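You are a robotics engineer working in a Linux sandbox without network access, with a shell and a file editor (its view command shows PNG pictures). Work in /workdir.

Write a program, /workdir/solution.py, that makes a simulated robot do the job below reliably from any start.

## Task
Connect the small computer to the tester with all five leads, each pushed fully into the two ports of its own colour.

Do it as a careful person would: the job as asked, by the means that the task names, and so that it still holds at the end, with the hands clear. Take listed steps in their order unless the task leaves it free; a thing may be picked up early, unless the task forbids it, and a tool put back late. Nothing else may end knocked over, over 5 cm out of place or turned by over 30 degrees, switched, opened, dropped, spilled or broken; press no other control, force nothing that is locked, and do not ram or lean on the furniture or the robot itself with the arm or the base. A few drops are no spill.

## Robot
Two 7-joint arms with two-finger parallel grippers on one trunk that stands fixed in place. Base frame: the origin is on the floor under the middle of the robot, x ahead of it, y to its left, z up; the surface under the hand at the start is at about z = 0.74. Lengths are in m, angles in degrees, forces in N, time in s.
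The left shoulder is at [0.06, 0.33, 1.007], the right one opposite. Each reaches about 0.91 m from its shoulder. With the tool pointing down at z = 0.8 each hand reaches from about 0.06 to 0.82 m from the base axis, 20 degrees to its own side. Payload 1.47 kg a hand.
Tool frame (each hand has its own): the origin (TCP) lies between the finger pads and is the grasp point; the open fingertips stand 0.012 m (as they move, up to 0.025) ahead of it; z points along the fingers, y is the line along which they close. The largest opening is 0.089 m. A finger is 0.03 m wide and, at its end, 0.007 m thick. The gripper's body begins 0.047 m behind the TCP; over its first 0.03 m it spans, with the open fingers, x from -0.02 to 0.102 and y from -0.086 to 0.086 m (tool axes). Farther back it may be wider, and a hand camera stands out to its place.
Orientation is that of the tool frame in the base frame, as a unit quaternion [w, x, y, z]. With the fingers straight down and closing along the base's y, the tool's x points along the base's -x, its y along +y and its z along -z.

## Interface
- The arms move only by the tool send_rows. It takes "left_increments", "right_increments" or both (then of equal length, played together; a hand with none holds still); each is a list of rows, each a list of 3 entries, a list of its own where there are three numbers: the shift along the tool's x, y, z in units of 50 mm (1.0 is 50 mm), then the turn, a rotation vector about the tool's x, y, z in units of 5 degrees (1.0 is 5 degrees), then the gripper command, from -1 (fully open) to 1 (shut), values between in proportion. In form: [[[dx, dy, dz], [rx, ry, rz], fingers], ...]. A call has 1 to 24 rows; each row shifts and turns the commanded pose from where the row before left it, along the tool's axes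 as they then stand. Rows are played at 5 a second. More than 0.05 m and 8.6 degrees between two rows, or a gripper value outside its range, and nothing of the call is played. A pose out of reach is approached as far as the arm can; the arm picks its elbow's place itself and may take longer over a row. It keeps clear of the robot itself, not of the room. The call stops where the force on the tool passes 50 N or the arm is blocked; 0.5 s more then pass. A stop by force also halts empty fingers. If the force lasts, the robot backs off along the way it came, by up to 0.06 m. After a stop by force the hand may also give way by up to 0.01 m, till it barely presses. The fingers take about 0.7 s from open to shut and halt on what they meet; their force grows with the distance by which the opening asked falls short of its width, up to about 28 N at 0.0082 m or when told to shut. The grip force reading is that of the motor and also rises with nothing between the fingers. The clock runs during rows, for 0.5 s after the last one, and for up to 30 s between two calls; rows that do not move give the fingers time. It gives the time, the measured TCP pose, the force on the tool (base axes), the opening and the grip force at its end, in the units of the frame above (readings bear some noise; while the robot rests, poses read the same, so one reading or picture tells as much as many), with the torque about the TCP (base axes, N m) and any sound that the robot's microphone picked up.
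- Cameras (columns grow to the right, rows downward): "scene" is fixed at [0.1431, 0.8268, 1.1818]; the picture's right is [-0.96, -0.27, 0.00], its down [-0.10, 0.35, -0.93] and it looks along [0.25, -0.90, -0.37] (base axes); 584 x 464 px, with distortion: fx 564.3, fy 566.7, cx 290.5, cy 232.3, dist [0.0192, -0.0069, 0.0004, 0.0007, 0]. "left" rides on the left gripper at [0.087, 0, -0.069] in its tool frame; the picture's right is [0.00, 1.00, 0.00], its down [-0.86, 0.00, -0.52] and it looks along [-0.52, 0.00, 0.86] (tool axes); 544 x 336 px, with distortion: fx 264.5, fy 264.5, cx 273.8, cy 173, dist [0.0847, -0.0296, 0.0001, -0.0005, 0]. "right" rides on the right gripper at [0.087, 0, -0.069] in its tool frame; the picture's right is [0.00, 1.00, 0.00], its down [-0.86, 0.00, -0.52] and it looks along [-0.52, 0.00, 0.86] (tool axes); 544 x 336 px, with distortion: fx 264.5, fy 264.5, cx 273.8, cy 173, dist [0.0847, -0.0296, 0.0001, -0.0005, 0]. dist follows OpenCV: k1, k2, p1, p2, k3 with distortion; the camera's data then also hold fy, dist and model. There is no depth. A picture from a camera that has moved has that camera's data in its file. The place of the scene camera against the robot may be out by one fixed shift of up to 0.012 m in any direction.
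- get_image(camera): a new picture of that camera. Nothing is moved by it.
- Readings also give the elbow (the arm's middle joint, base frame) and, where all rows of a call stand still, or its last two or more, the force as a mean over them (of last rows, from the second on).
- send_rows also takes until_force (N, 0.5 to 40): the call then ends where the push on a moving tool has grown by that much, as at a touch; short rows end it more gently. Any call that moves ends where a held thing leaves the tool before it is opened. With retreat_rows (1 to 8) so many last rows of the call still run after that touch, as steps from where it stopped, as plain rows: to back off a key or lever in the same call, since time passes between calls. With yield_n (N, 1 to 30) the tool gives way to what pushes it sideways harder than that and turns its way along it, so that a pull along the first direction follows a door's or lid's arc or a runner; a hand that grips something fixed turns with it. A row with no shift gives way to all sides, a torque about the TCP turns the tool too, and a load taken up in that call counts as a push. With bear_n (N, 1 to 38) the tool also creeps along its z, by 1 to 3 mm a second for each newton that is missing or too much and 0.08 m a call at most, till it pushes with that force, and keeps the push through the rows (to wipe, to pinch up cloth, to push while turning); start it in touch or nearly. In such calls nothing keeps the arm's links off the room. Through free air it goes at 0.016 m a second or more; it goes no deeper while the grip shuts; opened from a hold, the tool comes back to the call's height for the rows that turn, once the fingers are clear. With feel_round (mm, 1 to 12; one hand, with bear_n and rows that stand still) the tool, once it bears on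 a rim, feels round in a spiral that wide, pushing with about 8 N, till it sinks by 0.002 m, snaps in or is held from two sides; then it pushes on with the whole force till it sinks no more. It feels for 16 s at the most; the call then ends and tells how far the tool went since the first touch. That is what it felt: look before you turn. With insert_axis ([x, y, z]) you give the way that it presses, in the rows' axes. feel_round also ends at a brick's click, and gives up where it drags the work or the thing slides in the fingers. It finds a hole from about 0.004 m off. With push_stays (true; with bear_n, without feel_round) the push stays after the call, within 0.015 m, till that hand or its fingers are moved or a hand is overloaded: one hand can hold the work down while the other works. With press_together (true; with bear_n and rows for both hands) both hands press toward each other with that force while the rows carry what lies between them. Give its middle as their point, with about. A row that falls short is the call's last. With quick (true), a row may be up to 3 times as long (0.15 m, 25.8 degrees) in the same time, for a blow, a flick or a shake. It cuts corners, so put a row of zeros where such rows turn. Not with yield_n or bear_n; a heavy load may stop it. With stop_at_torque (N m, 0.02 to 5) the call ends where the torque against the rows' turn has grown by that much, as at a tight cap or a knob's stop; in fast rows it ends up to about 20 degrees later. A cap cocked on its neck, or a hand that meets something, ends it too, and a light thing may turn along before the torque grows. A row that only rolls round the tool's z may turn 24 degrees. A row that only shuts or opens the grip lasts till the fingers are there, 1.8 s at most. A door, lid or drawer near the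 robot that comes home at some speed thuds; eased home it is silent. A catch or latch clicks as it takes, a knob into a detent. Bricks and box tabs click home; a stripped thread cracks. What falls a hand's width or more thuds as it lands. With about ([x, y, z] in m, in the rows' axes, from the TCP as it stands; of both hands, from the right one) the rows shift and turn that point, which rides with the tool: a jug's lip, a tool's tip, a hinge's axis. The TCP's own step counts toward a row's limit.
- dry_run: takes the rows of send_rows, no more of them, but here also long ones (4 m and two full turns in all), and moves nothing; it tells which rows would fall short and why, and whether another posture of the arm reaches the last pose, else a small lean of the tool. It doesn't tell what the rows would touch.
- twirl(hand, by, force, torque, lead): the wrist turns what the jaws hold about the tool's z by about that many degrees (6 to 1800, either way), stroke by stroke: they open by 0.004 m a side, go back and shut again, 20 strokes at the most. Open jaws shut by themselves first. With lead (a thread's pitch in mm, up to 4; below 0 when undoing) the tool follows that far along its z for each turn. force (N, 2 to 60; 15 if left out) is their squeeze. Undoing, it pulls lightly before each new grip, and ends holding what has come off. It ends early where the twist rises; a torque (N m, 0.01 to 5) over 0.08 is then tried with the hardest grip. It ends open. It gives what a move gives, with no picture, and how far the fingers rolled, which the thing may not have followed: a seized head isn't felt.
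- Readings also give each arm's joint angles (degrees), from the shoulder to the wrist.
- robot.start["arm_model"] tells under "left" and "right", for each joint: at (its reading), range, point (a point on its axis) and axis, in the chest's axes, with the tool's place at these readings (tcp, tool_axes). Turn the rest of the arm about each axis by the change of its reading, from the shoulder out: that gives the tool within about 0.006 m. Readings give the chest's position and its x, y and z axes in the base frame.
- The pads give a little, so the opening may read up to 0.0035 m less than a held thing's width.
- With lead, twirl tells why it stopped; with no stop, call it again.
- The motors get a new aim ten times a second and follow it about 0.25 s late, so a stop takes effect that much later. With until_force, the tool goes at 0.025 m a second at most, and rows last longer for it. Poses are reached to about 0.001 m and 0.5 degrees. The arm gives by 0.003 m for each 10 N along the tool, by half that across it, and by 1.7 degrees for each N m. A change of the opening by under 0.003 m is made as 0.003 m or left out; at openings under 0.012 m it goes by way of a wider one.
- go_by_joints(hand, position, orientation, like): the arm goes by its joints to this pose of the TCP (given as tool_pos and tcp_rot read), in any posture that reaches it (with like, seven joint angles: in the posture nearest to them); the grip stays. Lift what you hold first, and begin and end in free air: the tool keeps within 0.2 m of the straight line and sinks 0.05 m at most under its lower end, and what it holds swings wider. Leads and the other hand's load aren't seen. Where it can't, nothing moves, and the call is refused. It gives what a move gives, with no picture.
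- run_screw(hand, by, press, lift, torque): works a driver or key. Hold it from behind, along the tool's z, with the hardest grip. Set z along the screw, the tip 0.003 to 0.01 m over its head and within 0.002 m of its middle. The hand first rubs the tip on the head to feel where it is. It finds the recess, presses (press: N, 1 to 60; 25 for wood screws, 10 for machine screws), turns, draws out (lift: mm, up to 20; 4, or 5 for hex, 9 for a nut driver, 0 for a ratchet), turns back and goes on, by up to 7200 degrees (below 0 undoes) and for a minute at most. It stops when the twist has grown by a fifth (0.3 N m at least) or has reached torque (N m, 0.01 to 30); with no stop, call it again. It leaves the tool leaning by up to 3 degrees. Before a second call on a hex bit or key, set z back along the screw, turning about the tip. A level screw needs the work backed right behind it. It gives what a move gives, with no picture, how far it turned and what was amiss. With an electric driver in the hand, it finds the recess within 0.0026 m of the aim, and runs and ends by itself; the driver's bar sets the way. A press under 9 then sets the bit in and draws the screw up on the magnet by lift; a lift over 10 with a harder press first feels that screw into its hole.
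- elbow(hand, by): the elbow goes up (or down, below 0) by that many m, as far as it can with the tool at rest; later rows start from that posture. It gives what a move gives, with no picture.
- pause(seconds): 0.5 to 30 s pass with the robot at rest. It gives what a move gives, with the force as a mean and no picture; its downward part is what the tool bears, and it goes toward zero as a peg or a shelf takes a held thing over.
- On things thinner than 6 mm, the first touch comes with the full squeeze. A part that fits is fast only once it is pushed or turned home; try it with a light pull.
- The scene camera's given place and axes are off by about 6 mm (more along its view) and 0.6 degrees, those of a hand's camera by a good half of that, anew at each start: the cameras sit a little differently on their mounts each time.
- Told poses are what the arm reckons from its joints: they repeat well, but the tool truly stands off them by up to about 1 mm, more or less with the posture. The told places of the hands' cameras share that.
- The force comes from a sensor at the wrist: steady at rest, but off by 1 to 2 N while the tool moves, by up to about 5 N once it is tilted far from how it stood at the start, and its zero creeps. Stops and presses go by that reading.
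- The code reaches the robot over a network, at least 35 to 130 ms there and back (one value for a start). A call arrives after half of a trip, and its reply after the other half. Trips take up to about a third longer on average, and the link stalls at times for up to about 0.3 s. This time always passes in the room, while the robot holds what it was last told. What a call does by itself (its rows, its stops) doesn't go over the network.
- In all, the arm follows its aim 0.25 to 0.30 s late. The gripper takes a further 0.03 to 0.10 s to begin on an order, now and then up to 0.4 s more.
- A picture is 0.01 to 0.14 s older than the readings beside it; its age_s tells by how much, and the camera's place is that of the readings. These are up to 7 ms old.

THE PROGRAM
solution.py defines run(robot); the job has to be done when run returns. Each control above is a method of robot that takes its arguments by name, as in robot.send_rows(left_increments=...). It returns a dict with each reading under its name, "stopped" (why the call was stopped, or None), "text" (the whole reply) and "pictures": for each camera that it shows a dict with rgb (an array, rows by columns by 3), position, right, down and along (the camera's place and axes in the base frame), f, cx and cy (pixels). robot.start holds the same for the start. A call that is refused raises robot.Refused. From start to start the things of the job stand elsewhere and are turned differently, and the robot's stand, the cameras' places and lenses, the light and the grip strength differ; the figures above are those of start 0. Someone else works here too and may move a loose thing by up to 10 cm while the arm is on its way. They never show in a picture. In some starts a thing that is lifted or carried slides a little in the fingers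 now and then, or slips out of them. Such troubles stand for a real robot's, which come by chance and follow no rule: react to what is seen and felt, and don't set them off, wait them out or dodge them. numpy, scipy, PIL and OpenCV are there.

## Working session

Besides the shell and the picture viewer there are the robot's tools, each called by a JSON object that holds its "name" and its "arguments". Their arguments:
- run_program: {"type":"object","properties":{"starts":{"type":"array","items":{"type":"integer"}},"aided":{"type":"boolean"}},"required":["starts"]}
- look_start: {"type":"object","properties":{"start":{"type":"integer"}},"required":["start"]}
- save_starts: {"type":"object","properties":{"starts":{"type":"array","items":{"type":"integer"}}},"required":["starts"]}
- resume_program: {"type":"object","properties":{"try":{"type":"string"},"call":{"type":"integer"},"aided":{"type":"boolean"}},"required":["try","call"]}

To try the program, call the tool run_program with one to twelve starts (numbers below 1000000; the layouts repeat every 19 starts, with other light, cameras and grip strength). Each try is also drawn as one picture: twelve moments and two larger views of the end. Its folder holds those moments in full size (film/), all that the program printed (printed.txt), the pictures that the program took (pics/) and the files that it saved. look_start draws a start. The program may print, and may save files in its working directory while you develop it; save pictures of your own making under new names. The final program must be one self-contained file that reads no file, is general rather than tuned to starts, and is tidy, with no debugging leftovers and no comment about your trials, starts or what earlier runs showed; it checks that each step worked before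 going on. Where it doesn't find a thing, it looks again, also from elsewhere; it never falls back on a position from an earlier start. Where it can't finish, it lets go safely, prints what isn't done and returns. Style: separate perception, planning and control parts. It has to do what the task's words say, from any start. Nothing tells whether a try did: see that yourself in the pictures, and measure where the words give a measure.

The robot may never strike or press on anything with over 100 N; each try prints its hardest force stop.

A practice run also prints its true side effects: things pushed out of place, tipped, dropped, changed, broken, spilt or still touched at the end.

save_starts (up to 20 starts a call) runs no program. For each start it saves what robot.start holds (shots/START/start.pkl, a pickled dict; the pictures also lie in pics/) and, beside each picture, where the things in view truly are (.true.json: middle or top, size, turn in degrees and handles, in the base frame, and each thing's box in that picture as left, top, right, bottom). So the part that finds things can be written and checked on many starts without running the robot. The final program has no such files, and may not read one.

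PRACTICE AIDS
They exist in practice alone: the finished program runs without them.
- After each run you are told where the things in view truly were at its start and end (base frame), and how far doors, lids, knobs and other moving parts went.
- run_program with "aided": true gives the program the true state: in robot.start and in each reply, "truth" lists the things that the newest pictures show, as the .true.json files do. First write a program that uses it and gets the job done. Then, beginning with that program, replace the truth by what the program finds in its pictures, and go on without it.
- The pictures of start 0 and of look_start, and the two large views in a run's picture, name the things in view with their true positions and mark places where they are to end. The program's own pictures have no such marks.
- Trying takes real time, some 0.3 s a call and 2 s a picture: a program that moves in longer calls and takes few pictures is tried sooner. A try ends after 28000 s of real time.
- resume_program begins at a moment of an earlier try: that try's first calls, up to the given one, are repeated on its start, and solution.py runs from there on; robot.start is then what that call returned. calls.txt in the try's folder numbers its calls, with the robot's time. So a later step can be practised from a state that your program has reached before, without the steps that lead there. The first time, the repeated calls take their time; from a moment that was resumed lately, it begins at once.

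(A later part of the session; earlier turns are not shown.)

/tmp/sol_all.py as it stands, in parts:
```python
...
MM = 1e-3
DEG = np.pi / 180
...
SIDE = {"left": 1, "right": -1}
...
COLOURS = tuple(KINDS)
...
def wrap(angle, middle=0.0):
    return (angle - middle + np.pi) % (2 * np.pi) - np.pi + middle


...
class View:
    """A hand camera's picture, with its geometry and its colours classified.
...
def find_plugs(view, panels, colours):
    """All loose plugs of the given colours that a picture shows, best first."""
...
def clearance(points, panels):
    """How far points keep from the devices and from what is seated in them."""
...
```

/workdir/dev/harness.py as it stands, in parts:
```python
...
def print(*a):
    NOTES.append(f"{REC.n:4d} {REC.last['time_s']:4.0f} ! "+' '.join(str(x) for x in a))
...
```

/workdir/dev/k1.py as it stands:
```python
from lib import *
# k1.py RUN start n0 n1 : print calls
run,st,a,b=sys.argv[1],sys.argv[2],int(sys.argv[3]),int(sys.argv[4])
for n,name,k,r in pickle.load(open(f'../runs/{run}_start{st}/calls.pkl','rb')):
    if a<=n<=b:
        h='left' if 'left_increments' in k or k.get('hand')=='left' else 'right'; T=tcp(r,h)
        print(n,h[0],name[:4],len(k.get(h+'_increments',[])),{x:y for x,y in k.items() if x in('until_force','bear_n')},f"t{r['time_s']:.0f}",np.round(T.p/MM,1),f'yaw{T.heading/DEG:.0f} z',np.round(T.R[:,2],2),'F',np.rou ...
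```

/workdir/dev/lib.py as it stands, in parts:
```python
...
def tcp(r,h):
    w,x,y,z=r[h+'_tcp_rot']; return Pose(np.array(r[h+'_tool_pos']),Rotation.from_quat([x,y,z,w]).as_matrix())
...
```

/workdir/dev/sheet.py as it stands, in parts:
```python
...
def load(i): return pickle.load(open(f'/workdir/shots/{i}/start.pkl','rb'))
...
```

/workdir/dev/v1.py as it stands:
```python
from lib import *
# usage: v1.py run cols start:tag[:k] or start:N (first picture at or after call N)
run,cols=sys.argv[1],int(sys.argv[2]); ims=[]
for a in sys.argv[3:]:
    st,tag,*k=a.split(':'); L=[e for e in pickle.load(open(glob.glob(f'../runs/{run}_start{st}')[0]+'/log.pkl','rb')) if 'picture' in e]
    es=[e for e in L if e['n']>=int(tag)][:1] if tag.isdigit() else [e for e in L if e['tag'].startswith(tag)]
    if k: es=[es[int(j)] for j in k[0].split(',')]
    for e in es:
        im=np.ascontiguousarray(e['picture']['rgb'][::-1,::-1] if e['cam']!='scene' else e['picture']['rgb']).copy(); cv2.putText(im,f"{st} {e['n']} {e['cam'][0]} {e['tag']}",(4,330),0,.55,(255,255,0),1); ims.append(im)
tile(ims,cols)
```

View /workdir/dev/out/m.png

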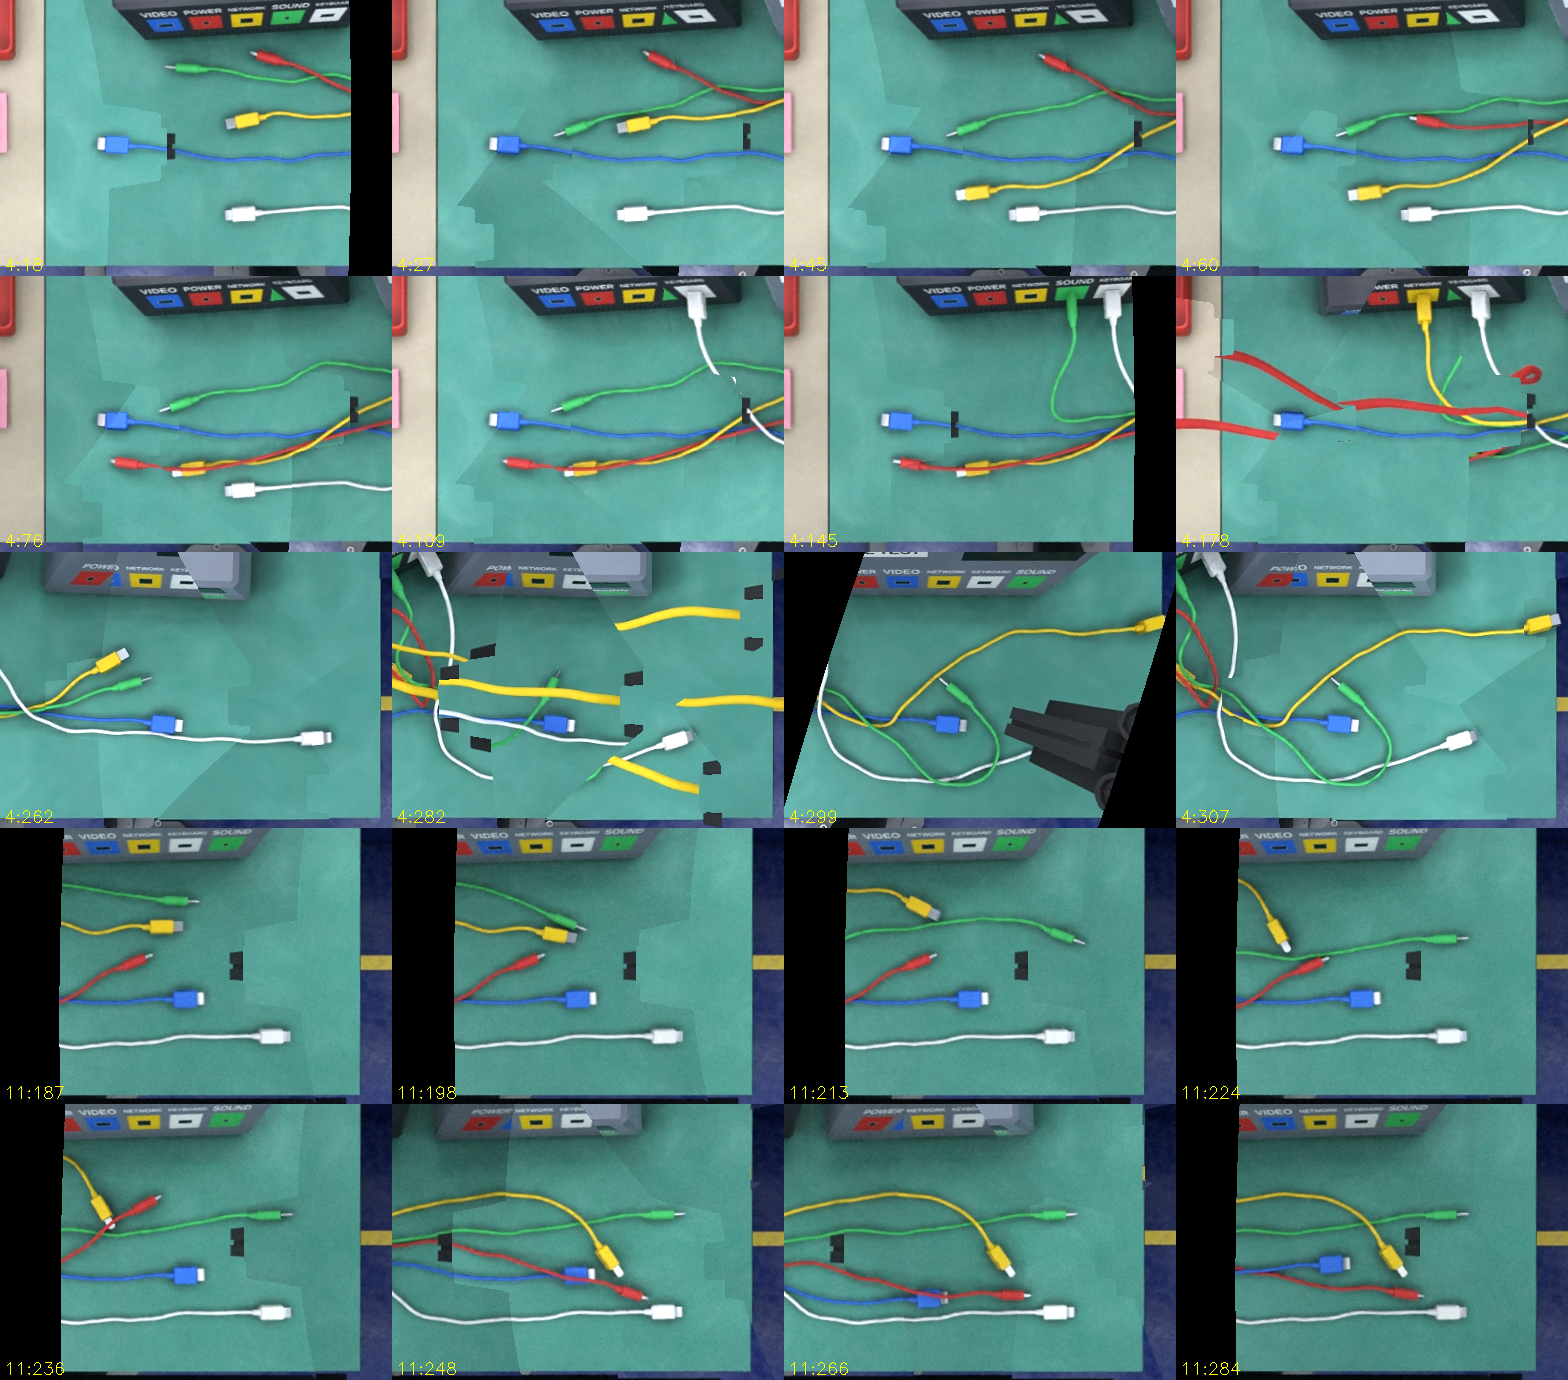

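```bash
cd /workdir/dev; cat > j1.py <<'E'
from lib import *
rows=[]
for d in sorted(glob.glob('../runs/012_start*'))+['../runs/013_start2','../runs/013_start0']:
    for n,name,k,r in pickle.load(open(d+'/calls.pkl','rb')):
        h='left' if 'left_increments' in k or k.get('hand')=='left' else 'right'; T=tcp(r,h); s=SIDE[h]; J=r[h+'_joint angles']
        F=T.p-0.247*T.R[:,2]; az=np.arctan2(0.33-s*F[1],F[0]-0.06)/DEG
        rows.append((s,s*T.heading/DEG,az,*J,T.R[2,2]))
R=np.array(rows); e=wrap((R[:,9]-(R[:,1]+R[:,2]-161))*DEG)/DEG
for s in (1,-1):
  for lo,hi in ((-60,-15),(-15,15),(15,60),(60,130),(130,180),(-180,-60)):
    k=(R[:,0]==s)&(R[:,1]>=lo)&(R[:,1]<hi)
    if k.any(): print(s,lo,hi,k.sum(),'err',np.percentile(e[k],[2,50,98]).round(),'j7',np.percentile(R[k,9],[0,50,100]).round(),'j1',np.percentile(R[k,3],[0,50,100]).round(),'j3',np.percentile(R[k,5],[0,50,100]).round())
D=pickle.load(open('out/over.pkl','rb'))
for st,(ps,vs) in sorted(D.items()):
    out={}
    for h,pic,m,T in vs:
        v=View(pic,m,0.0)
        for q in find_plugs(v,ps,COLOURS):
            c=min(clearance(x[None],ps) for x in q.cord)
            if c<8*MM and q.score>.8: out[h[0]+q.colour]=round(c/MM,1)
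    if out: print(st,out)
E
python j1.py; python k1.py 013 0 249 255 70| sed -e 's/z \[[^]]*\]//; s/T \[[^]]*\]//' | tr -s ' '; python v1.py 013 3 0:205 0:234 0:244 0:518 13:372 13:562
```

```text
1 -60 -15 22 err [-19.  -3.  26.] j7 [-175. -171. -144.] j1 [-82.  12.  97.] j3 [-79.  21. 114.]
1 -15 15 769 err [-33. -16.  -5.] j7 [-171. -148. -117.] j1 [-8. 25. 99.] j3 [-60.   4.  36.]
1 15 60 59 err [-39. -15.  12.] j7 [-172. -126.  -73.] j1 [-134.   22.  110.] j3 [-74. -14. 133.]
1 60 130 480 err [-38. -17.  55.] j7 [-122.  -68.   43.] j1 [-30.  27. 110.] j3 [-74.  -9.  61.]
1 130 180 5 err [-52. -48. -48.] j7 [-15. -13. -12.] j1 [-33. -25.  -2.] j3 [57. 80. 90.]
-1 -60 -15 80 err [-15.  32.  51.] j7 [-176. -174.  -31.] j1 [-67. 108. 144.] j3 [-85. -43.  94.]
-1 -15 15 715 err [-40. -13. 136.] j7 [-176. -152.    5.] j1 [-136.   38.  140.] j3 [-108.  -26.  138.]
-1 15 60 45 err [-41.   7. 157.] j7 [-161. -132.   15.] j1 [-136.   46.  129.] j3 [-75. -43. 134.]
-1 60 130 668 err [-58. -10. 138.] j7 [-176.  -76.   92.] j1 [-142.   36.  136.] j3 [-139.  -35.  138.]
-1 -180 -60 63 err [-38. -29. -18.] j7 [56. 73. 97.] j1 [ 0. 24. 40.] j3 [-41. -26.  -3.]
1 {'rgreen': np.float64(0.0)}
4 {'ryellow': np.float64(5.0)}
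6 {'lgreen': np.float64(0.2)}
249 r send 7 {} t418 [ 370.9 -419. 939.9] yaw-90 F [ 0.4 -0.7 0.7] w0.0 
251 r send 8 {} t420 [ 455.5 -255.5 842.4] yaw-78 F [-0.3 0.2 -0.2] w20.0 
253 r send 3 {} t422 [ 446.2 -209.9 836.9] yaw-78 F [-0.1 0.1 -0.2] w20.0 
254 r send 3 {} t423 [ 447. -210.5 821.8] yaw-78 F [-1.4 -0.6 2.5] w20.0 stopped in row 3 (right hand): the force on the tool passed its limit 
255 r send 3 {} t424 [ 446.1 -208.2 851.5] yaw-78 F [-0.2 0.1 -0.2] w20.0 
```

View /workdir/dev/out/m.png

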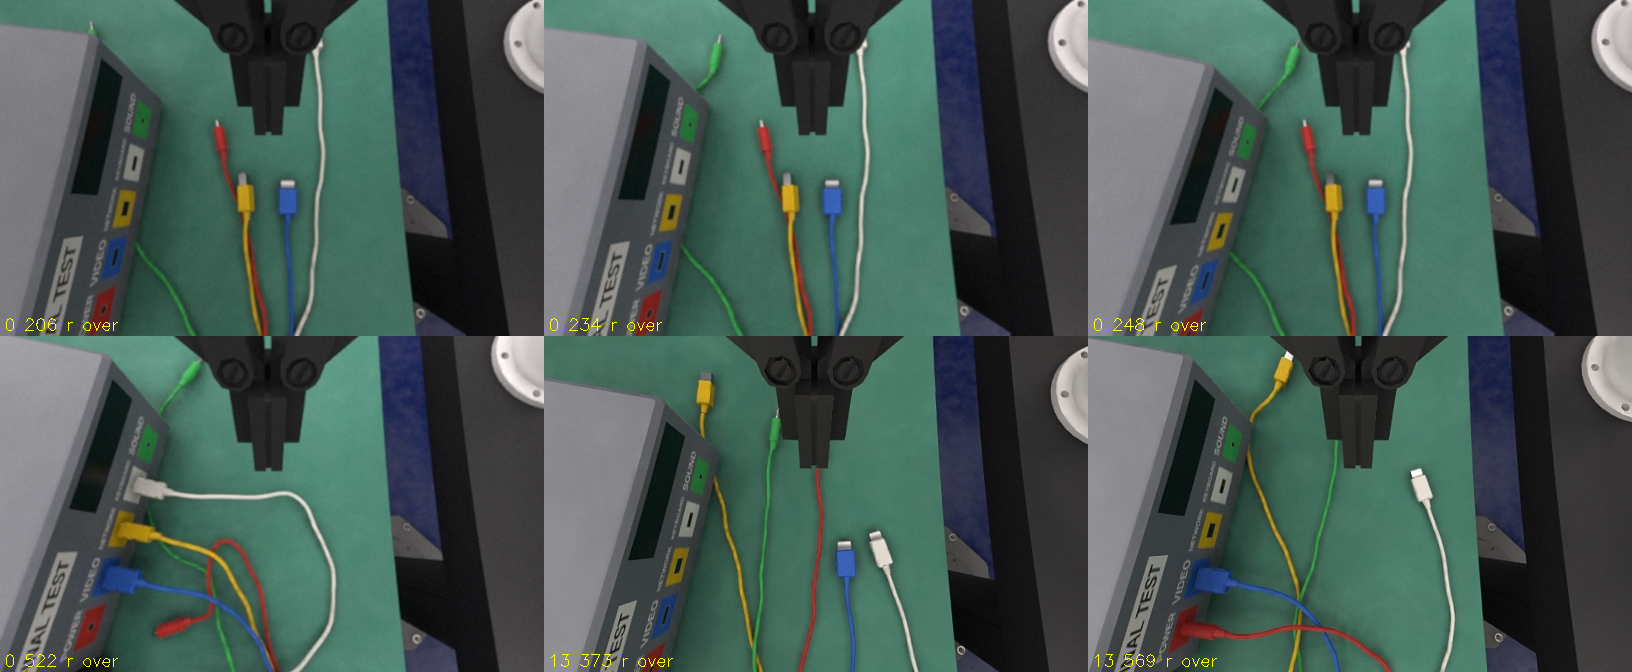

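```bash
cd /workdir; wc -l src/*.py dev/*.py dev/*.sh; cat src/a_head.py src/b_view.py
```

```text
   188 src/a_head.py
   107 src/b_view.py
   175 src/c_panel.py
   280 src/d_plug.py
   363 src/e_plan.py
   126 src/g_arm.py
   269 src/h_job.py
    38 dev/base.py
    26 dev/c1.py
    18 dev/e1.py
    25 dev/e2.py
    32 dev/e3.py
    15 dev/e4.py
    38 dev/e5.py
    12 dev/e6.py
    28 dev/e7.py
    89 dev/e8.py
    95 dev/e9.py
    15 dev/g1.py
    10 dev/g2.py
    50 dev/g3.py
    14 dev/g4.py
    15 dev/g5.py
    27 dev/g6.py
    11 dev/g7.py
    13 dev/g8.py
    14 dev/h1.py
    15 dev/h2.py
    16 dev/h3.py
    36 dev/harness.py
    21 dev/j1.py
     7 dev/k1.py
    36 dev/lib.py
    11 dev/mk.py
    16 dev/mont.py
    19 dev/p1.py
    13 dev/p2.py
    14 dev/sheet.py
    10 dev/t1.py
    25 dev/t2.py
    23 dev/t3.py
     7 dev/t4.py
    13 dev/t5.py
    18 dev/t6.py
    10 dev/v1.py
    21 dev/v2.py
     3 dev/build.sh
     4 dev/n.sh
  2431 total
"""Connect the small computer to the tester with five coloured leads.

Each hand serves the device on its own side. Over and over it looks down at the
mat, picks the loose plug that is best placed, measures the plug in its fingers
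and the port on the panel, and presses the plug home. A plug that cannot be
taken squarely is first moved to a clear spot. At the end every port is checked.

The file has four parts: facts and geometry, perception, planning, control.
"""
from collections import Counter
from copy import copy
from dataclasses import dataclass, field, replace
from functools import lru_cache

import cv2
import numpy as np
from scipy.optimize import least_squares, linear_sum_assignment
from scipy.spatial.transform import Rotation

# ==============================================================================
# Facts and geometry (metres and radians)
# ==============================================================================

MM = 1e-3
DEG = np.pi / 180
UP = np.array([0.0, 0.0, 1.0])
SIDE = {"left": 1, "right": -1}

TABLE_Z = 0.74
PORT_HEIGHT = 40 * MM
PORT_PITCH = 43 * MM
PATCH_WIDTH, PATCH_HEIGHT = 32.6 * MM, 26.8 * MM
CASE_WIDTH, CASE_DEPTH = 0.25, 0.18
TESTER_HEIGHT, COMPUTER_HEIGHT = 0.122, 0.080

BODY_LENGTH = 28 * MM
BOOT_LENGTH = 9 * MM
CORD_LENGTH = 0.44

MAX_OPENING = 0.0888
FINGER_REACH = 25.2 * MM
FINGER_HALF_WIDTH = 15 * MM
FINGER_THICKNESS = 7 * MM
FINGER_STEP = np.array([7.5, 10.2]) * MM  # a finger gets this much thicker, this far from its end
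PAD_END, PAD_HALF_WIDTH = 11.3 * MM, 14.5 * MM
CAMERA_TILT = 31.14 * DEG
WRIST_MIDDLE = 110 * DEG
EASY_JOINTS = [20, -15, 0, 115, 0, 80, -130]
ROW_TIME = 0.2


@dataclass(frozen=True)
class PlugKind:
    """The sizes of a plug: its coloured body, its metal tip and its cord."""

    width: float
    height: float
    tip_length: float
    tip_width: float
    tip_height: float
    cord: float
    is_round: bool


KINDS = {
    "red": PlugKind(11.6 * MM, 11.6 * MM, 10 * MM, 5.5 * MM, 5.5 * MM, 4.5 * MM, True),
    "yellow": PlugKind(14.5 * MM, 13 * MM, 13 * MM, 11.7 * MM, 8 * MM, 5 * MM, False),
    "green": PlugKind(10.6 * MM, 10.6 * MM, 14 * MM, 3.5 * MM, 3.5 * MM, 3.5 * MM, True),
    "blue": PlugKind(20 * MM, 10 * MM, 9 * MM, 14 * MM, 4.5 * MM, 4.5 * MM, False),
    "white": PlugKind(15.8 * MM, 9 * MM, 9 * MM, 12 * MM, 4.5 * MM, 4 * MM, False),
}
COLOURS = tuple(KINDS)


@dataclass(frozen=True, eq=False)
class Pose:
    """A frame: its origin, and its axes as the columns of a matrix."""

    p: np.ndarray
    R: np.ndarray

    def __matmul__(self, other):
        return Pose(self.p + self.R @ other.p, self.R @ other.R)

    def inverse(self):
        return Pose(-self.R.T @ self.p, self.R.T)

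    def apply(self, points):
        return np.asarray(points) @ self.R.T + self.p

    def shifted(self, offset):
        """The same frame, moved by an offset given in the base frame."""
        return Pose(self.p + offset, self.R)

    def advanced(self, x=0.0, y=0.0, z=0.0):
        """The same frame, moved along its own axes."""
        return Pose(self.apply([x, y, z]), self.R)

    @property
    def heading(self):
        """The yaw of the frame, taken from its y axis."""
        return np.arctan2(-self.R[0, 1], self.R[1, 1])


def turn(yaw=0.0, pitch=0.0, roll=0.0):
    """Axes with x pointing along yaw and raised by pitch, rolled about x."""
    cy, sy, cp, sp = np.cos(yaw), np.sin(yaw), np.cos(pitch), np.sin(pitch)
    cr, sr = np.cos(roll), np.sin(roll)
    return (np.array([[cy, -sy, 0], [sy, cy, 0], [0, 0, 1]])
            @ np.array([[cp, 0, -sp], [0, 1, 0], [sp, 0, cp]])
            @ np.array([[1, 0, 0], [0, cr, -sr], [0, sr, cr]]))


def tool_axes(yaw=0.0, tilt=0.0, lean=0.0):
    """Fingers down with the camera behind them, tilted forward and leant sideways."""
    return turn(yaw, 0.0, lean) @ turn(0.0, tilt) @ np.diag([-1.0, 1.0, -1.0])


CAMERA_IN_TOOL = Pose(np.array([86.6, 0.0, -68.85]) * MM, turn(0.0, CAMERA_TILT) @ turn(90 * DEG))


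def wrap(angle, middle=0.0):
    return (angle - middle + np.pi) % (2 * np.pi) - np.pi + middle


def ramp(value, zero, one):
    return np.clip((value - zero) / (one - zero), 0.0, 1.0)


def grid(*axes):
    """All combinations of the given coordinates, one per row."""
    return np.stack(np.meshgrid(*axes, indexing="ij"), -1).reshape(-1, len(axes))


def box_corners(low, high):
    return grid(*zip(low, high))


def finger_solids(opening):
    """The convex parts of both fingers and their links, as corners in the tool frame."""
    drawn_in = 12 * (opening / MAX_OPENING) ** 2
    parts = [box_corners([-15, 0, -12], [15, 7, 25]), box_corners([-12, 6, -20], [12, 14, 15]),
             np.r_[grid([-14, 14], [0, 17], [-16]), grid([-9, 9], [-4, 53], [-38])],
             box_corners([-9, 0, -62], [9, 53, -38])]
    return [(part + [0, opening / 2 / MM, -drawn_in]) * [MM, side * MM, MM]
            for part in parts for side in (1, -1)]


@dataclass
class Panel:
    """A device's port panel. Its frame sits on the middle port, x pointing in."""

    place: np.ndarray  # x, y, z, yaw
    colours: tuple  # from the robot's right to its left
    height: float
    seated: set = field(default_factory=set)

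    @property
    def pose(self):
        return Pose(self.place[:3], turn(self.place[3]))

    def port(self, colour):
        return self.pose.advanced(y=(self.colours.index(colour) - 2) * PORT_PITCH)

    def case(self):
        """The low and high corners of the device in the panel's frame."""
        return (np.array([0.0, -CASE_WIDTH / 2, -PORT_HEIGHT]),
                np.array([CASE_DEPTH, CASE_WIDTH / 2, self.height - PORT_HEIGHT]))


@dataclass
class Plug:
    """A plug. Its frame sits in the middle of the body's front, x toward the tip."""

    colour: str
    pose: Pose
    score: float = 1.0
    cord: np.ndarray = None  # points along its cord as far as it was seen

    @property
    def kind(self):
        return KINDS[self.colour]

    @property
    def middle(self):
        return self.pose.apply([-BODY_LENGTH / 2, 0.0, 0.0])


# ==============================================================================
# Perception
# ==============================================================================

def sample(image, pixels):
    """Bilinear samples of an image at pixel positions; zero outside of it."""
    flat = np.asarray(pixels, np.float32).reshape(-1, 2)
    padded = np.zeros(((len(flat) // 256 + 1) * 256, 2), np.float32)
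    padded[:len(flat)] = flat
    values = cv2.remap(image, padded.reshape(-1, 256, 2), None, cv2.INTER_LINEAR)
    values = values.reshape((-1,) + image.shape[2:])[:len(flat)]
    return values.reshape(np.shape(pixels)[:-1] + image.shape[2:])


class View:
    """A hand camera's picture, with its geometry and its colours classified.

    mount is the camera's offset from its told place: a shift and a rotation
    vector, both in the camera's axes.
    """

    def __init__(self, picture, mount, opening=MAX_OPENING):
        self.opening = opening
        self.rgb = cv2.GaussianBlur(np.asarray(picture["rgb"], np.float32), (0, 0), 0.6)
        self.shape = self.rgb.shape[:2]
        self.focal = np.array([picture["f"], picture.get("fy", picture["f"])])
        self.centre = np.array([picture["cx"], picture["cy"]])
        self.distortion = np.asarray(picture.get("dist", np.zeros(5)), float)
        u, _, v = np.linalg.svd(np.array([picture[k] for k in ("right", "down", "along")]).T)
        self.told = Pose(np.asarray(picture["position"], float), u @ v)
        self.tool = self.told @ CAMERA_IN_TOOL.inverse()
        self.camera = self.mounted(mount)
        self._classify()

    def mounted(self, mount):
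        return self.told @ Pose(mount[:3], Rotation.from_rotvec(mount[3:]).as_matrix())

    def _classify(self):
        """Colours are judged against the mat's, which cancels cast and exposure."""
        logs = np.log(self.rgb + 4)
        few = logs[::3, ::3].reshape(-1, 3)
        redness, blueness = few[:, 0] - few[:, 1], few[:, 2] - few[:, 1]
        is_mat = (redness < -0.3) & (abs(blueness + 0.12) < 0.22) & (few[:, 1] > 3.8)
        mat = np.median(few[is_mat], axis=0) if is_mat.sum() > 200 else np.log([70, 120, 106])
        logs = logs - mat.astype(np.float32)
        a, b = logs[..., 0] - logs[..., 1], logs[..., 2] - logs[..., 1]
        self.light = np.exp(logs[..., 1])
        lit = ramp(self.rgb.max(axis=-1), 14, 30)
        self.grey = ramp(np.hypot(a - 0.52, b - 0.13), 0.32, 0.2)
        self.mat = ramp(np.hypot(0.5 * (a - 0.03), b), 0.19, 0.11) * lit
        self.metal = (1 - self.mat) * self.grey * ramp(self.light, 0.3, 0.5)
        self.colour = {
            "red": ramp(a, 0.68, 1.1) * ramp(abs(b - 0.05), 0.45, 0.3) * lit,
            "yellow": ramp(b, -0.25, -0.7) * ramp(a, 0.15, 0.4) * lit,
            "green": ramp(b, -0.1, -0.3) * ramp(a, 0.2, 0.03) * lit,
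            "blue": ramp(b, 0.27, 0.55) * ramp(a, 0.36, 0.2) * lit,
            "white": self.grey * ramp(self.light, 1.05, 1.4),
        }

    def project(self, points, camera=None):
        camera = camera or self.camera
        local = (np.asarray(points) - camera.p) @ camera.R
        xy = np.clip(local[..., :2] / np.maximum(local[..., 2:], 1e-3), -1.4, 1.4)
        x, y = xy[..., 0], xy[..., 1]
        k1, k2, p1, p2, k3 = self.distortion
        r2 = x * x + y * y
        scale = 1 + r2 * (k1 + r2 * (k2 + r2 * k3))
        bent = np.stack([x * scale + 2 * p1 * x * y + p2 * (r2 + 2 * x * x),
                         y * scale + p1 * (r2 + 2 * y * y) + 2 * p2 * x * y], -1)
        return bent * self.focal + self.centre

    def on_plane(self, pixels, z):
        """The points at height z that the pixels show."""
        bent = (np.asarray(pixels, float).reshape(-1, 1, 2) - self.centre) / self.focal
        xy = cv2.undistortPoints(bent, np.eye(3), self.distortion).reshape(-1, 2)
        rays = np.c_[xy, np.ones(len(xy))] @ self.camera.R.T
        return self.camera.p + rays * (z - self.camera.p[2]) / np.minimum(rays[:, 2:], -1e-3)

    def contains(self, pixels, margin=1.0):
        limit = np.array(self.shape[::-1]) - 1 - margin
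        return ((pixels >= margin) & (pixels <= limit)).all(axis=-1)

    def pixels_per_metre(self, point):
        return self.focal[0] / ((point - self.camera.p) @ self.camera.R[:, 2])


def find_edges(view, inside, pixels, normals, reach):
    """Along each normal, find where the map `inside` ends.

    Returns the offsets in pixels, set on the steepest change of colour, and
    whether an edge was found.
    """
    step = 0.25
    offsets = np.arange(-reach - 2, reach + 2 + step, step)
    lines = pixels[:, None] + offsets[None, :, None] * normals[:, None]
    rgb, member = sample(view.rgb, lines), sample(inside, lines)
    slope = np.linalg.norm(rgb[:, 10:-6] - rgb[:, 6:-10], axis=-1)
    drop = np.clip(member[:, :-16] - member[:, 16:], 0.0, 0.6)
    rows = np.arange(len(pixels))
    best = np.clip((slope * drop).argmax(axis=1), 1, slope.shape[1] - 2)
    near = np.exp(-0.5 * ((np.arange(slope.shape[1]) - best[:, None]) * step / 1.2) ** 2)
    weight = near * slope ** 3 + 1e-9
    found = (weight * offsets[8:-8]).sum(axis=1) / weight.sum(axis=1)
    good = (drop[rows, best] > 0.35) & (slope[rows, best] > 3.5) & (abs(found) < reach - 0.3)
    return found, good & view.contains(pixels + found[:, None] * normals, 3)
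```

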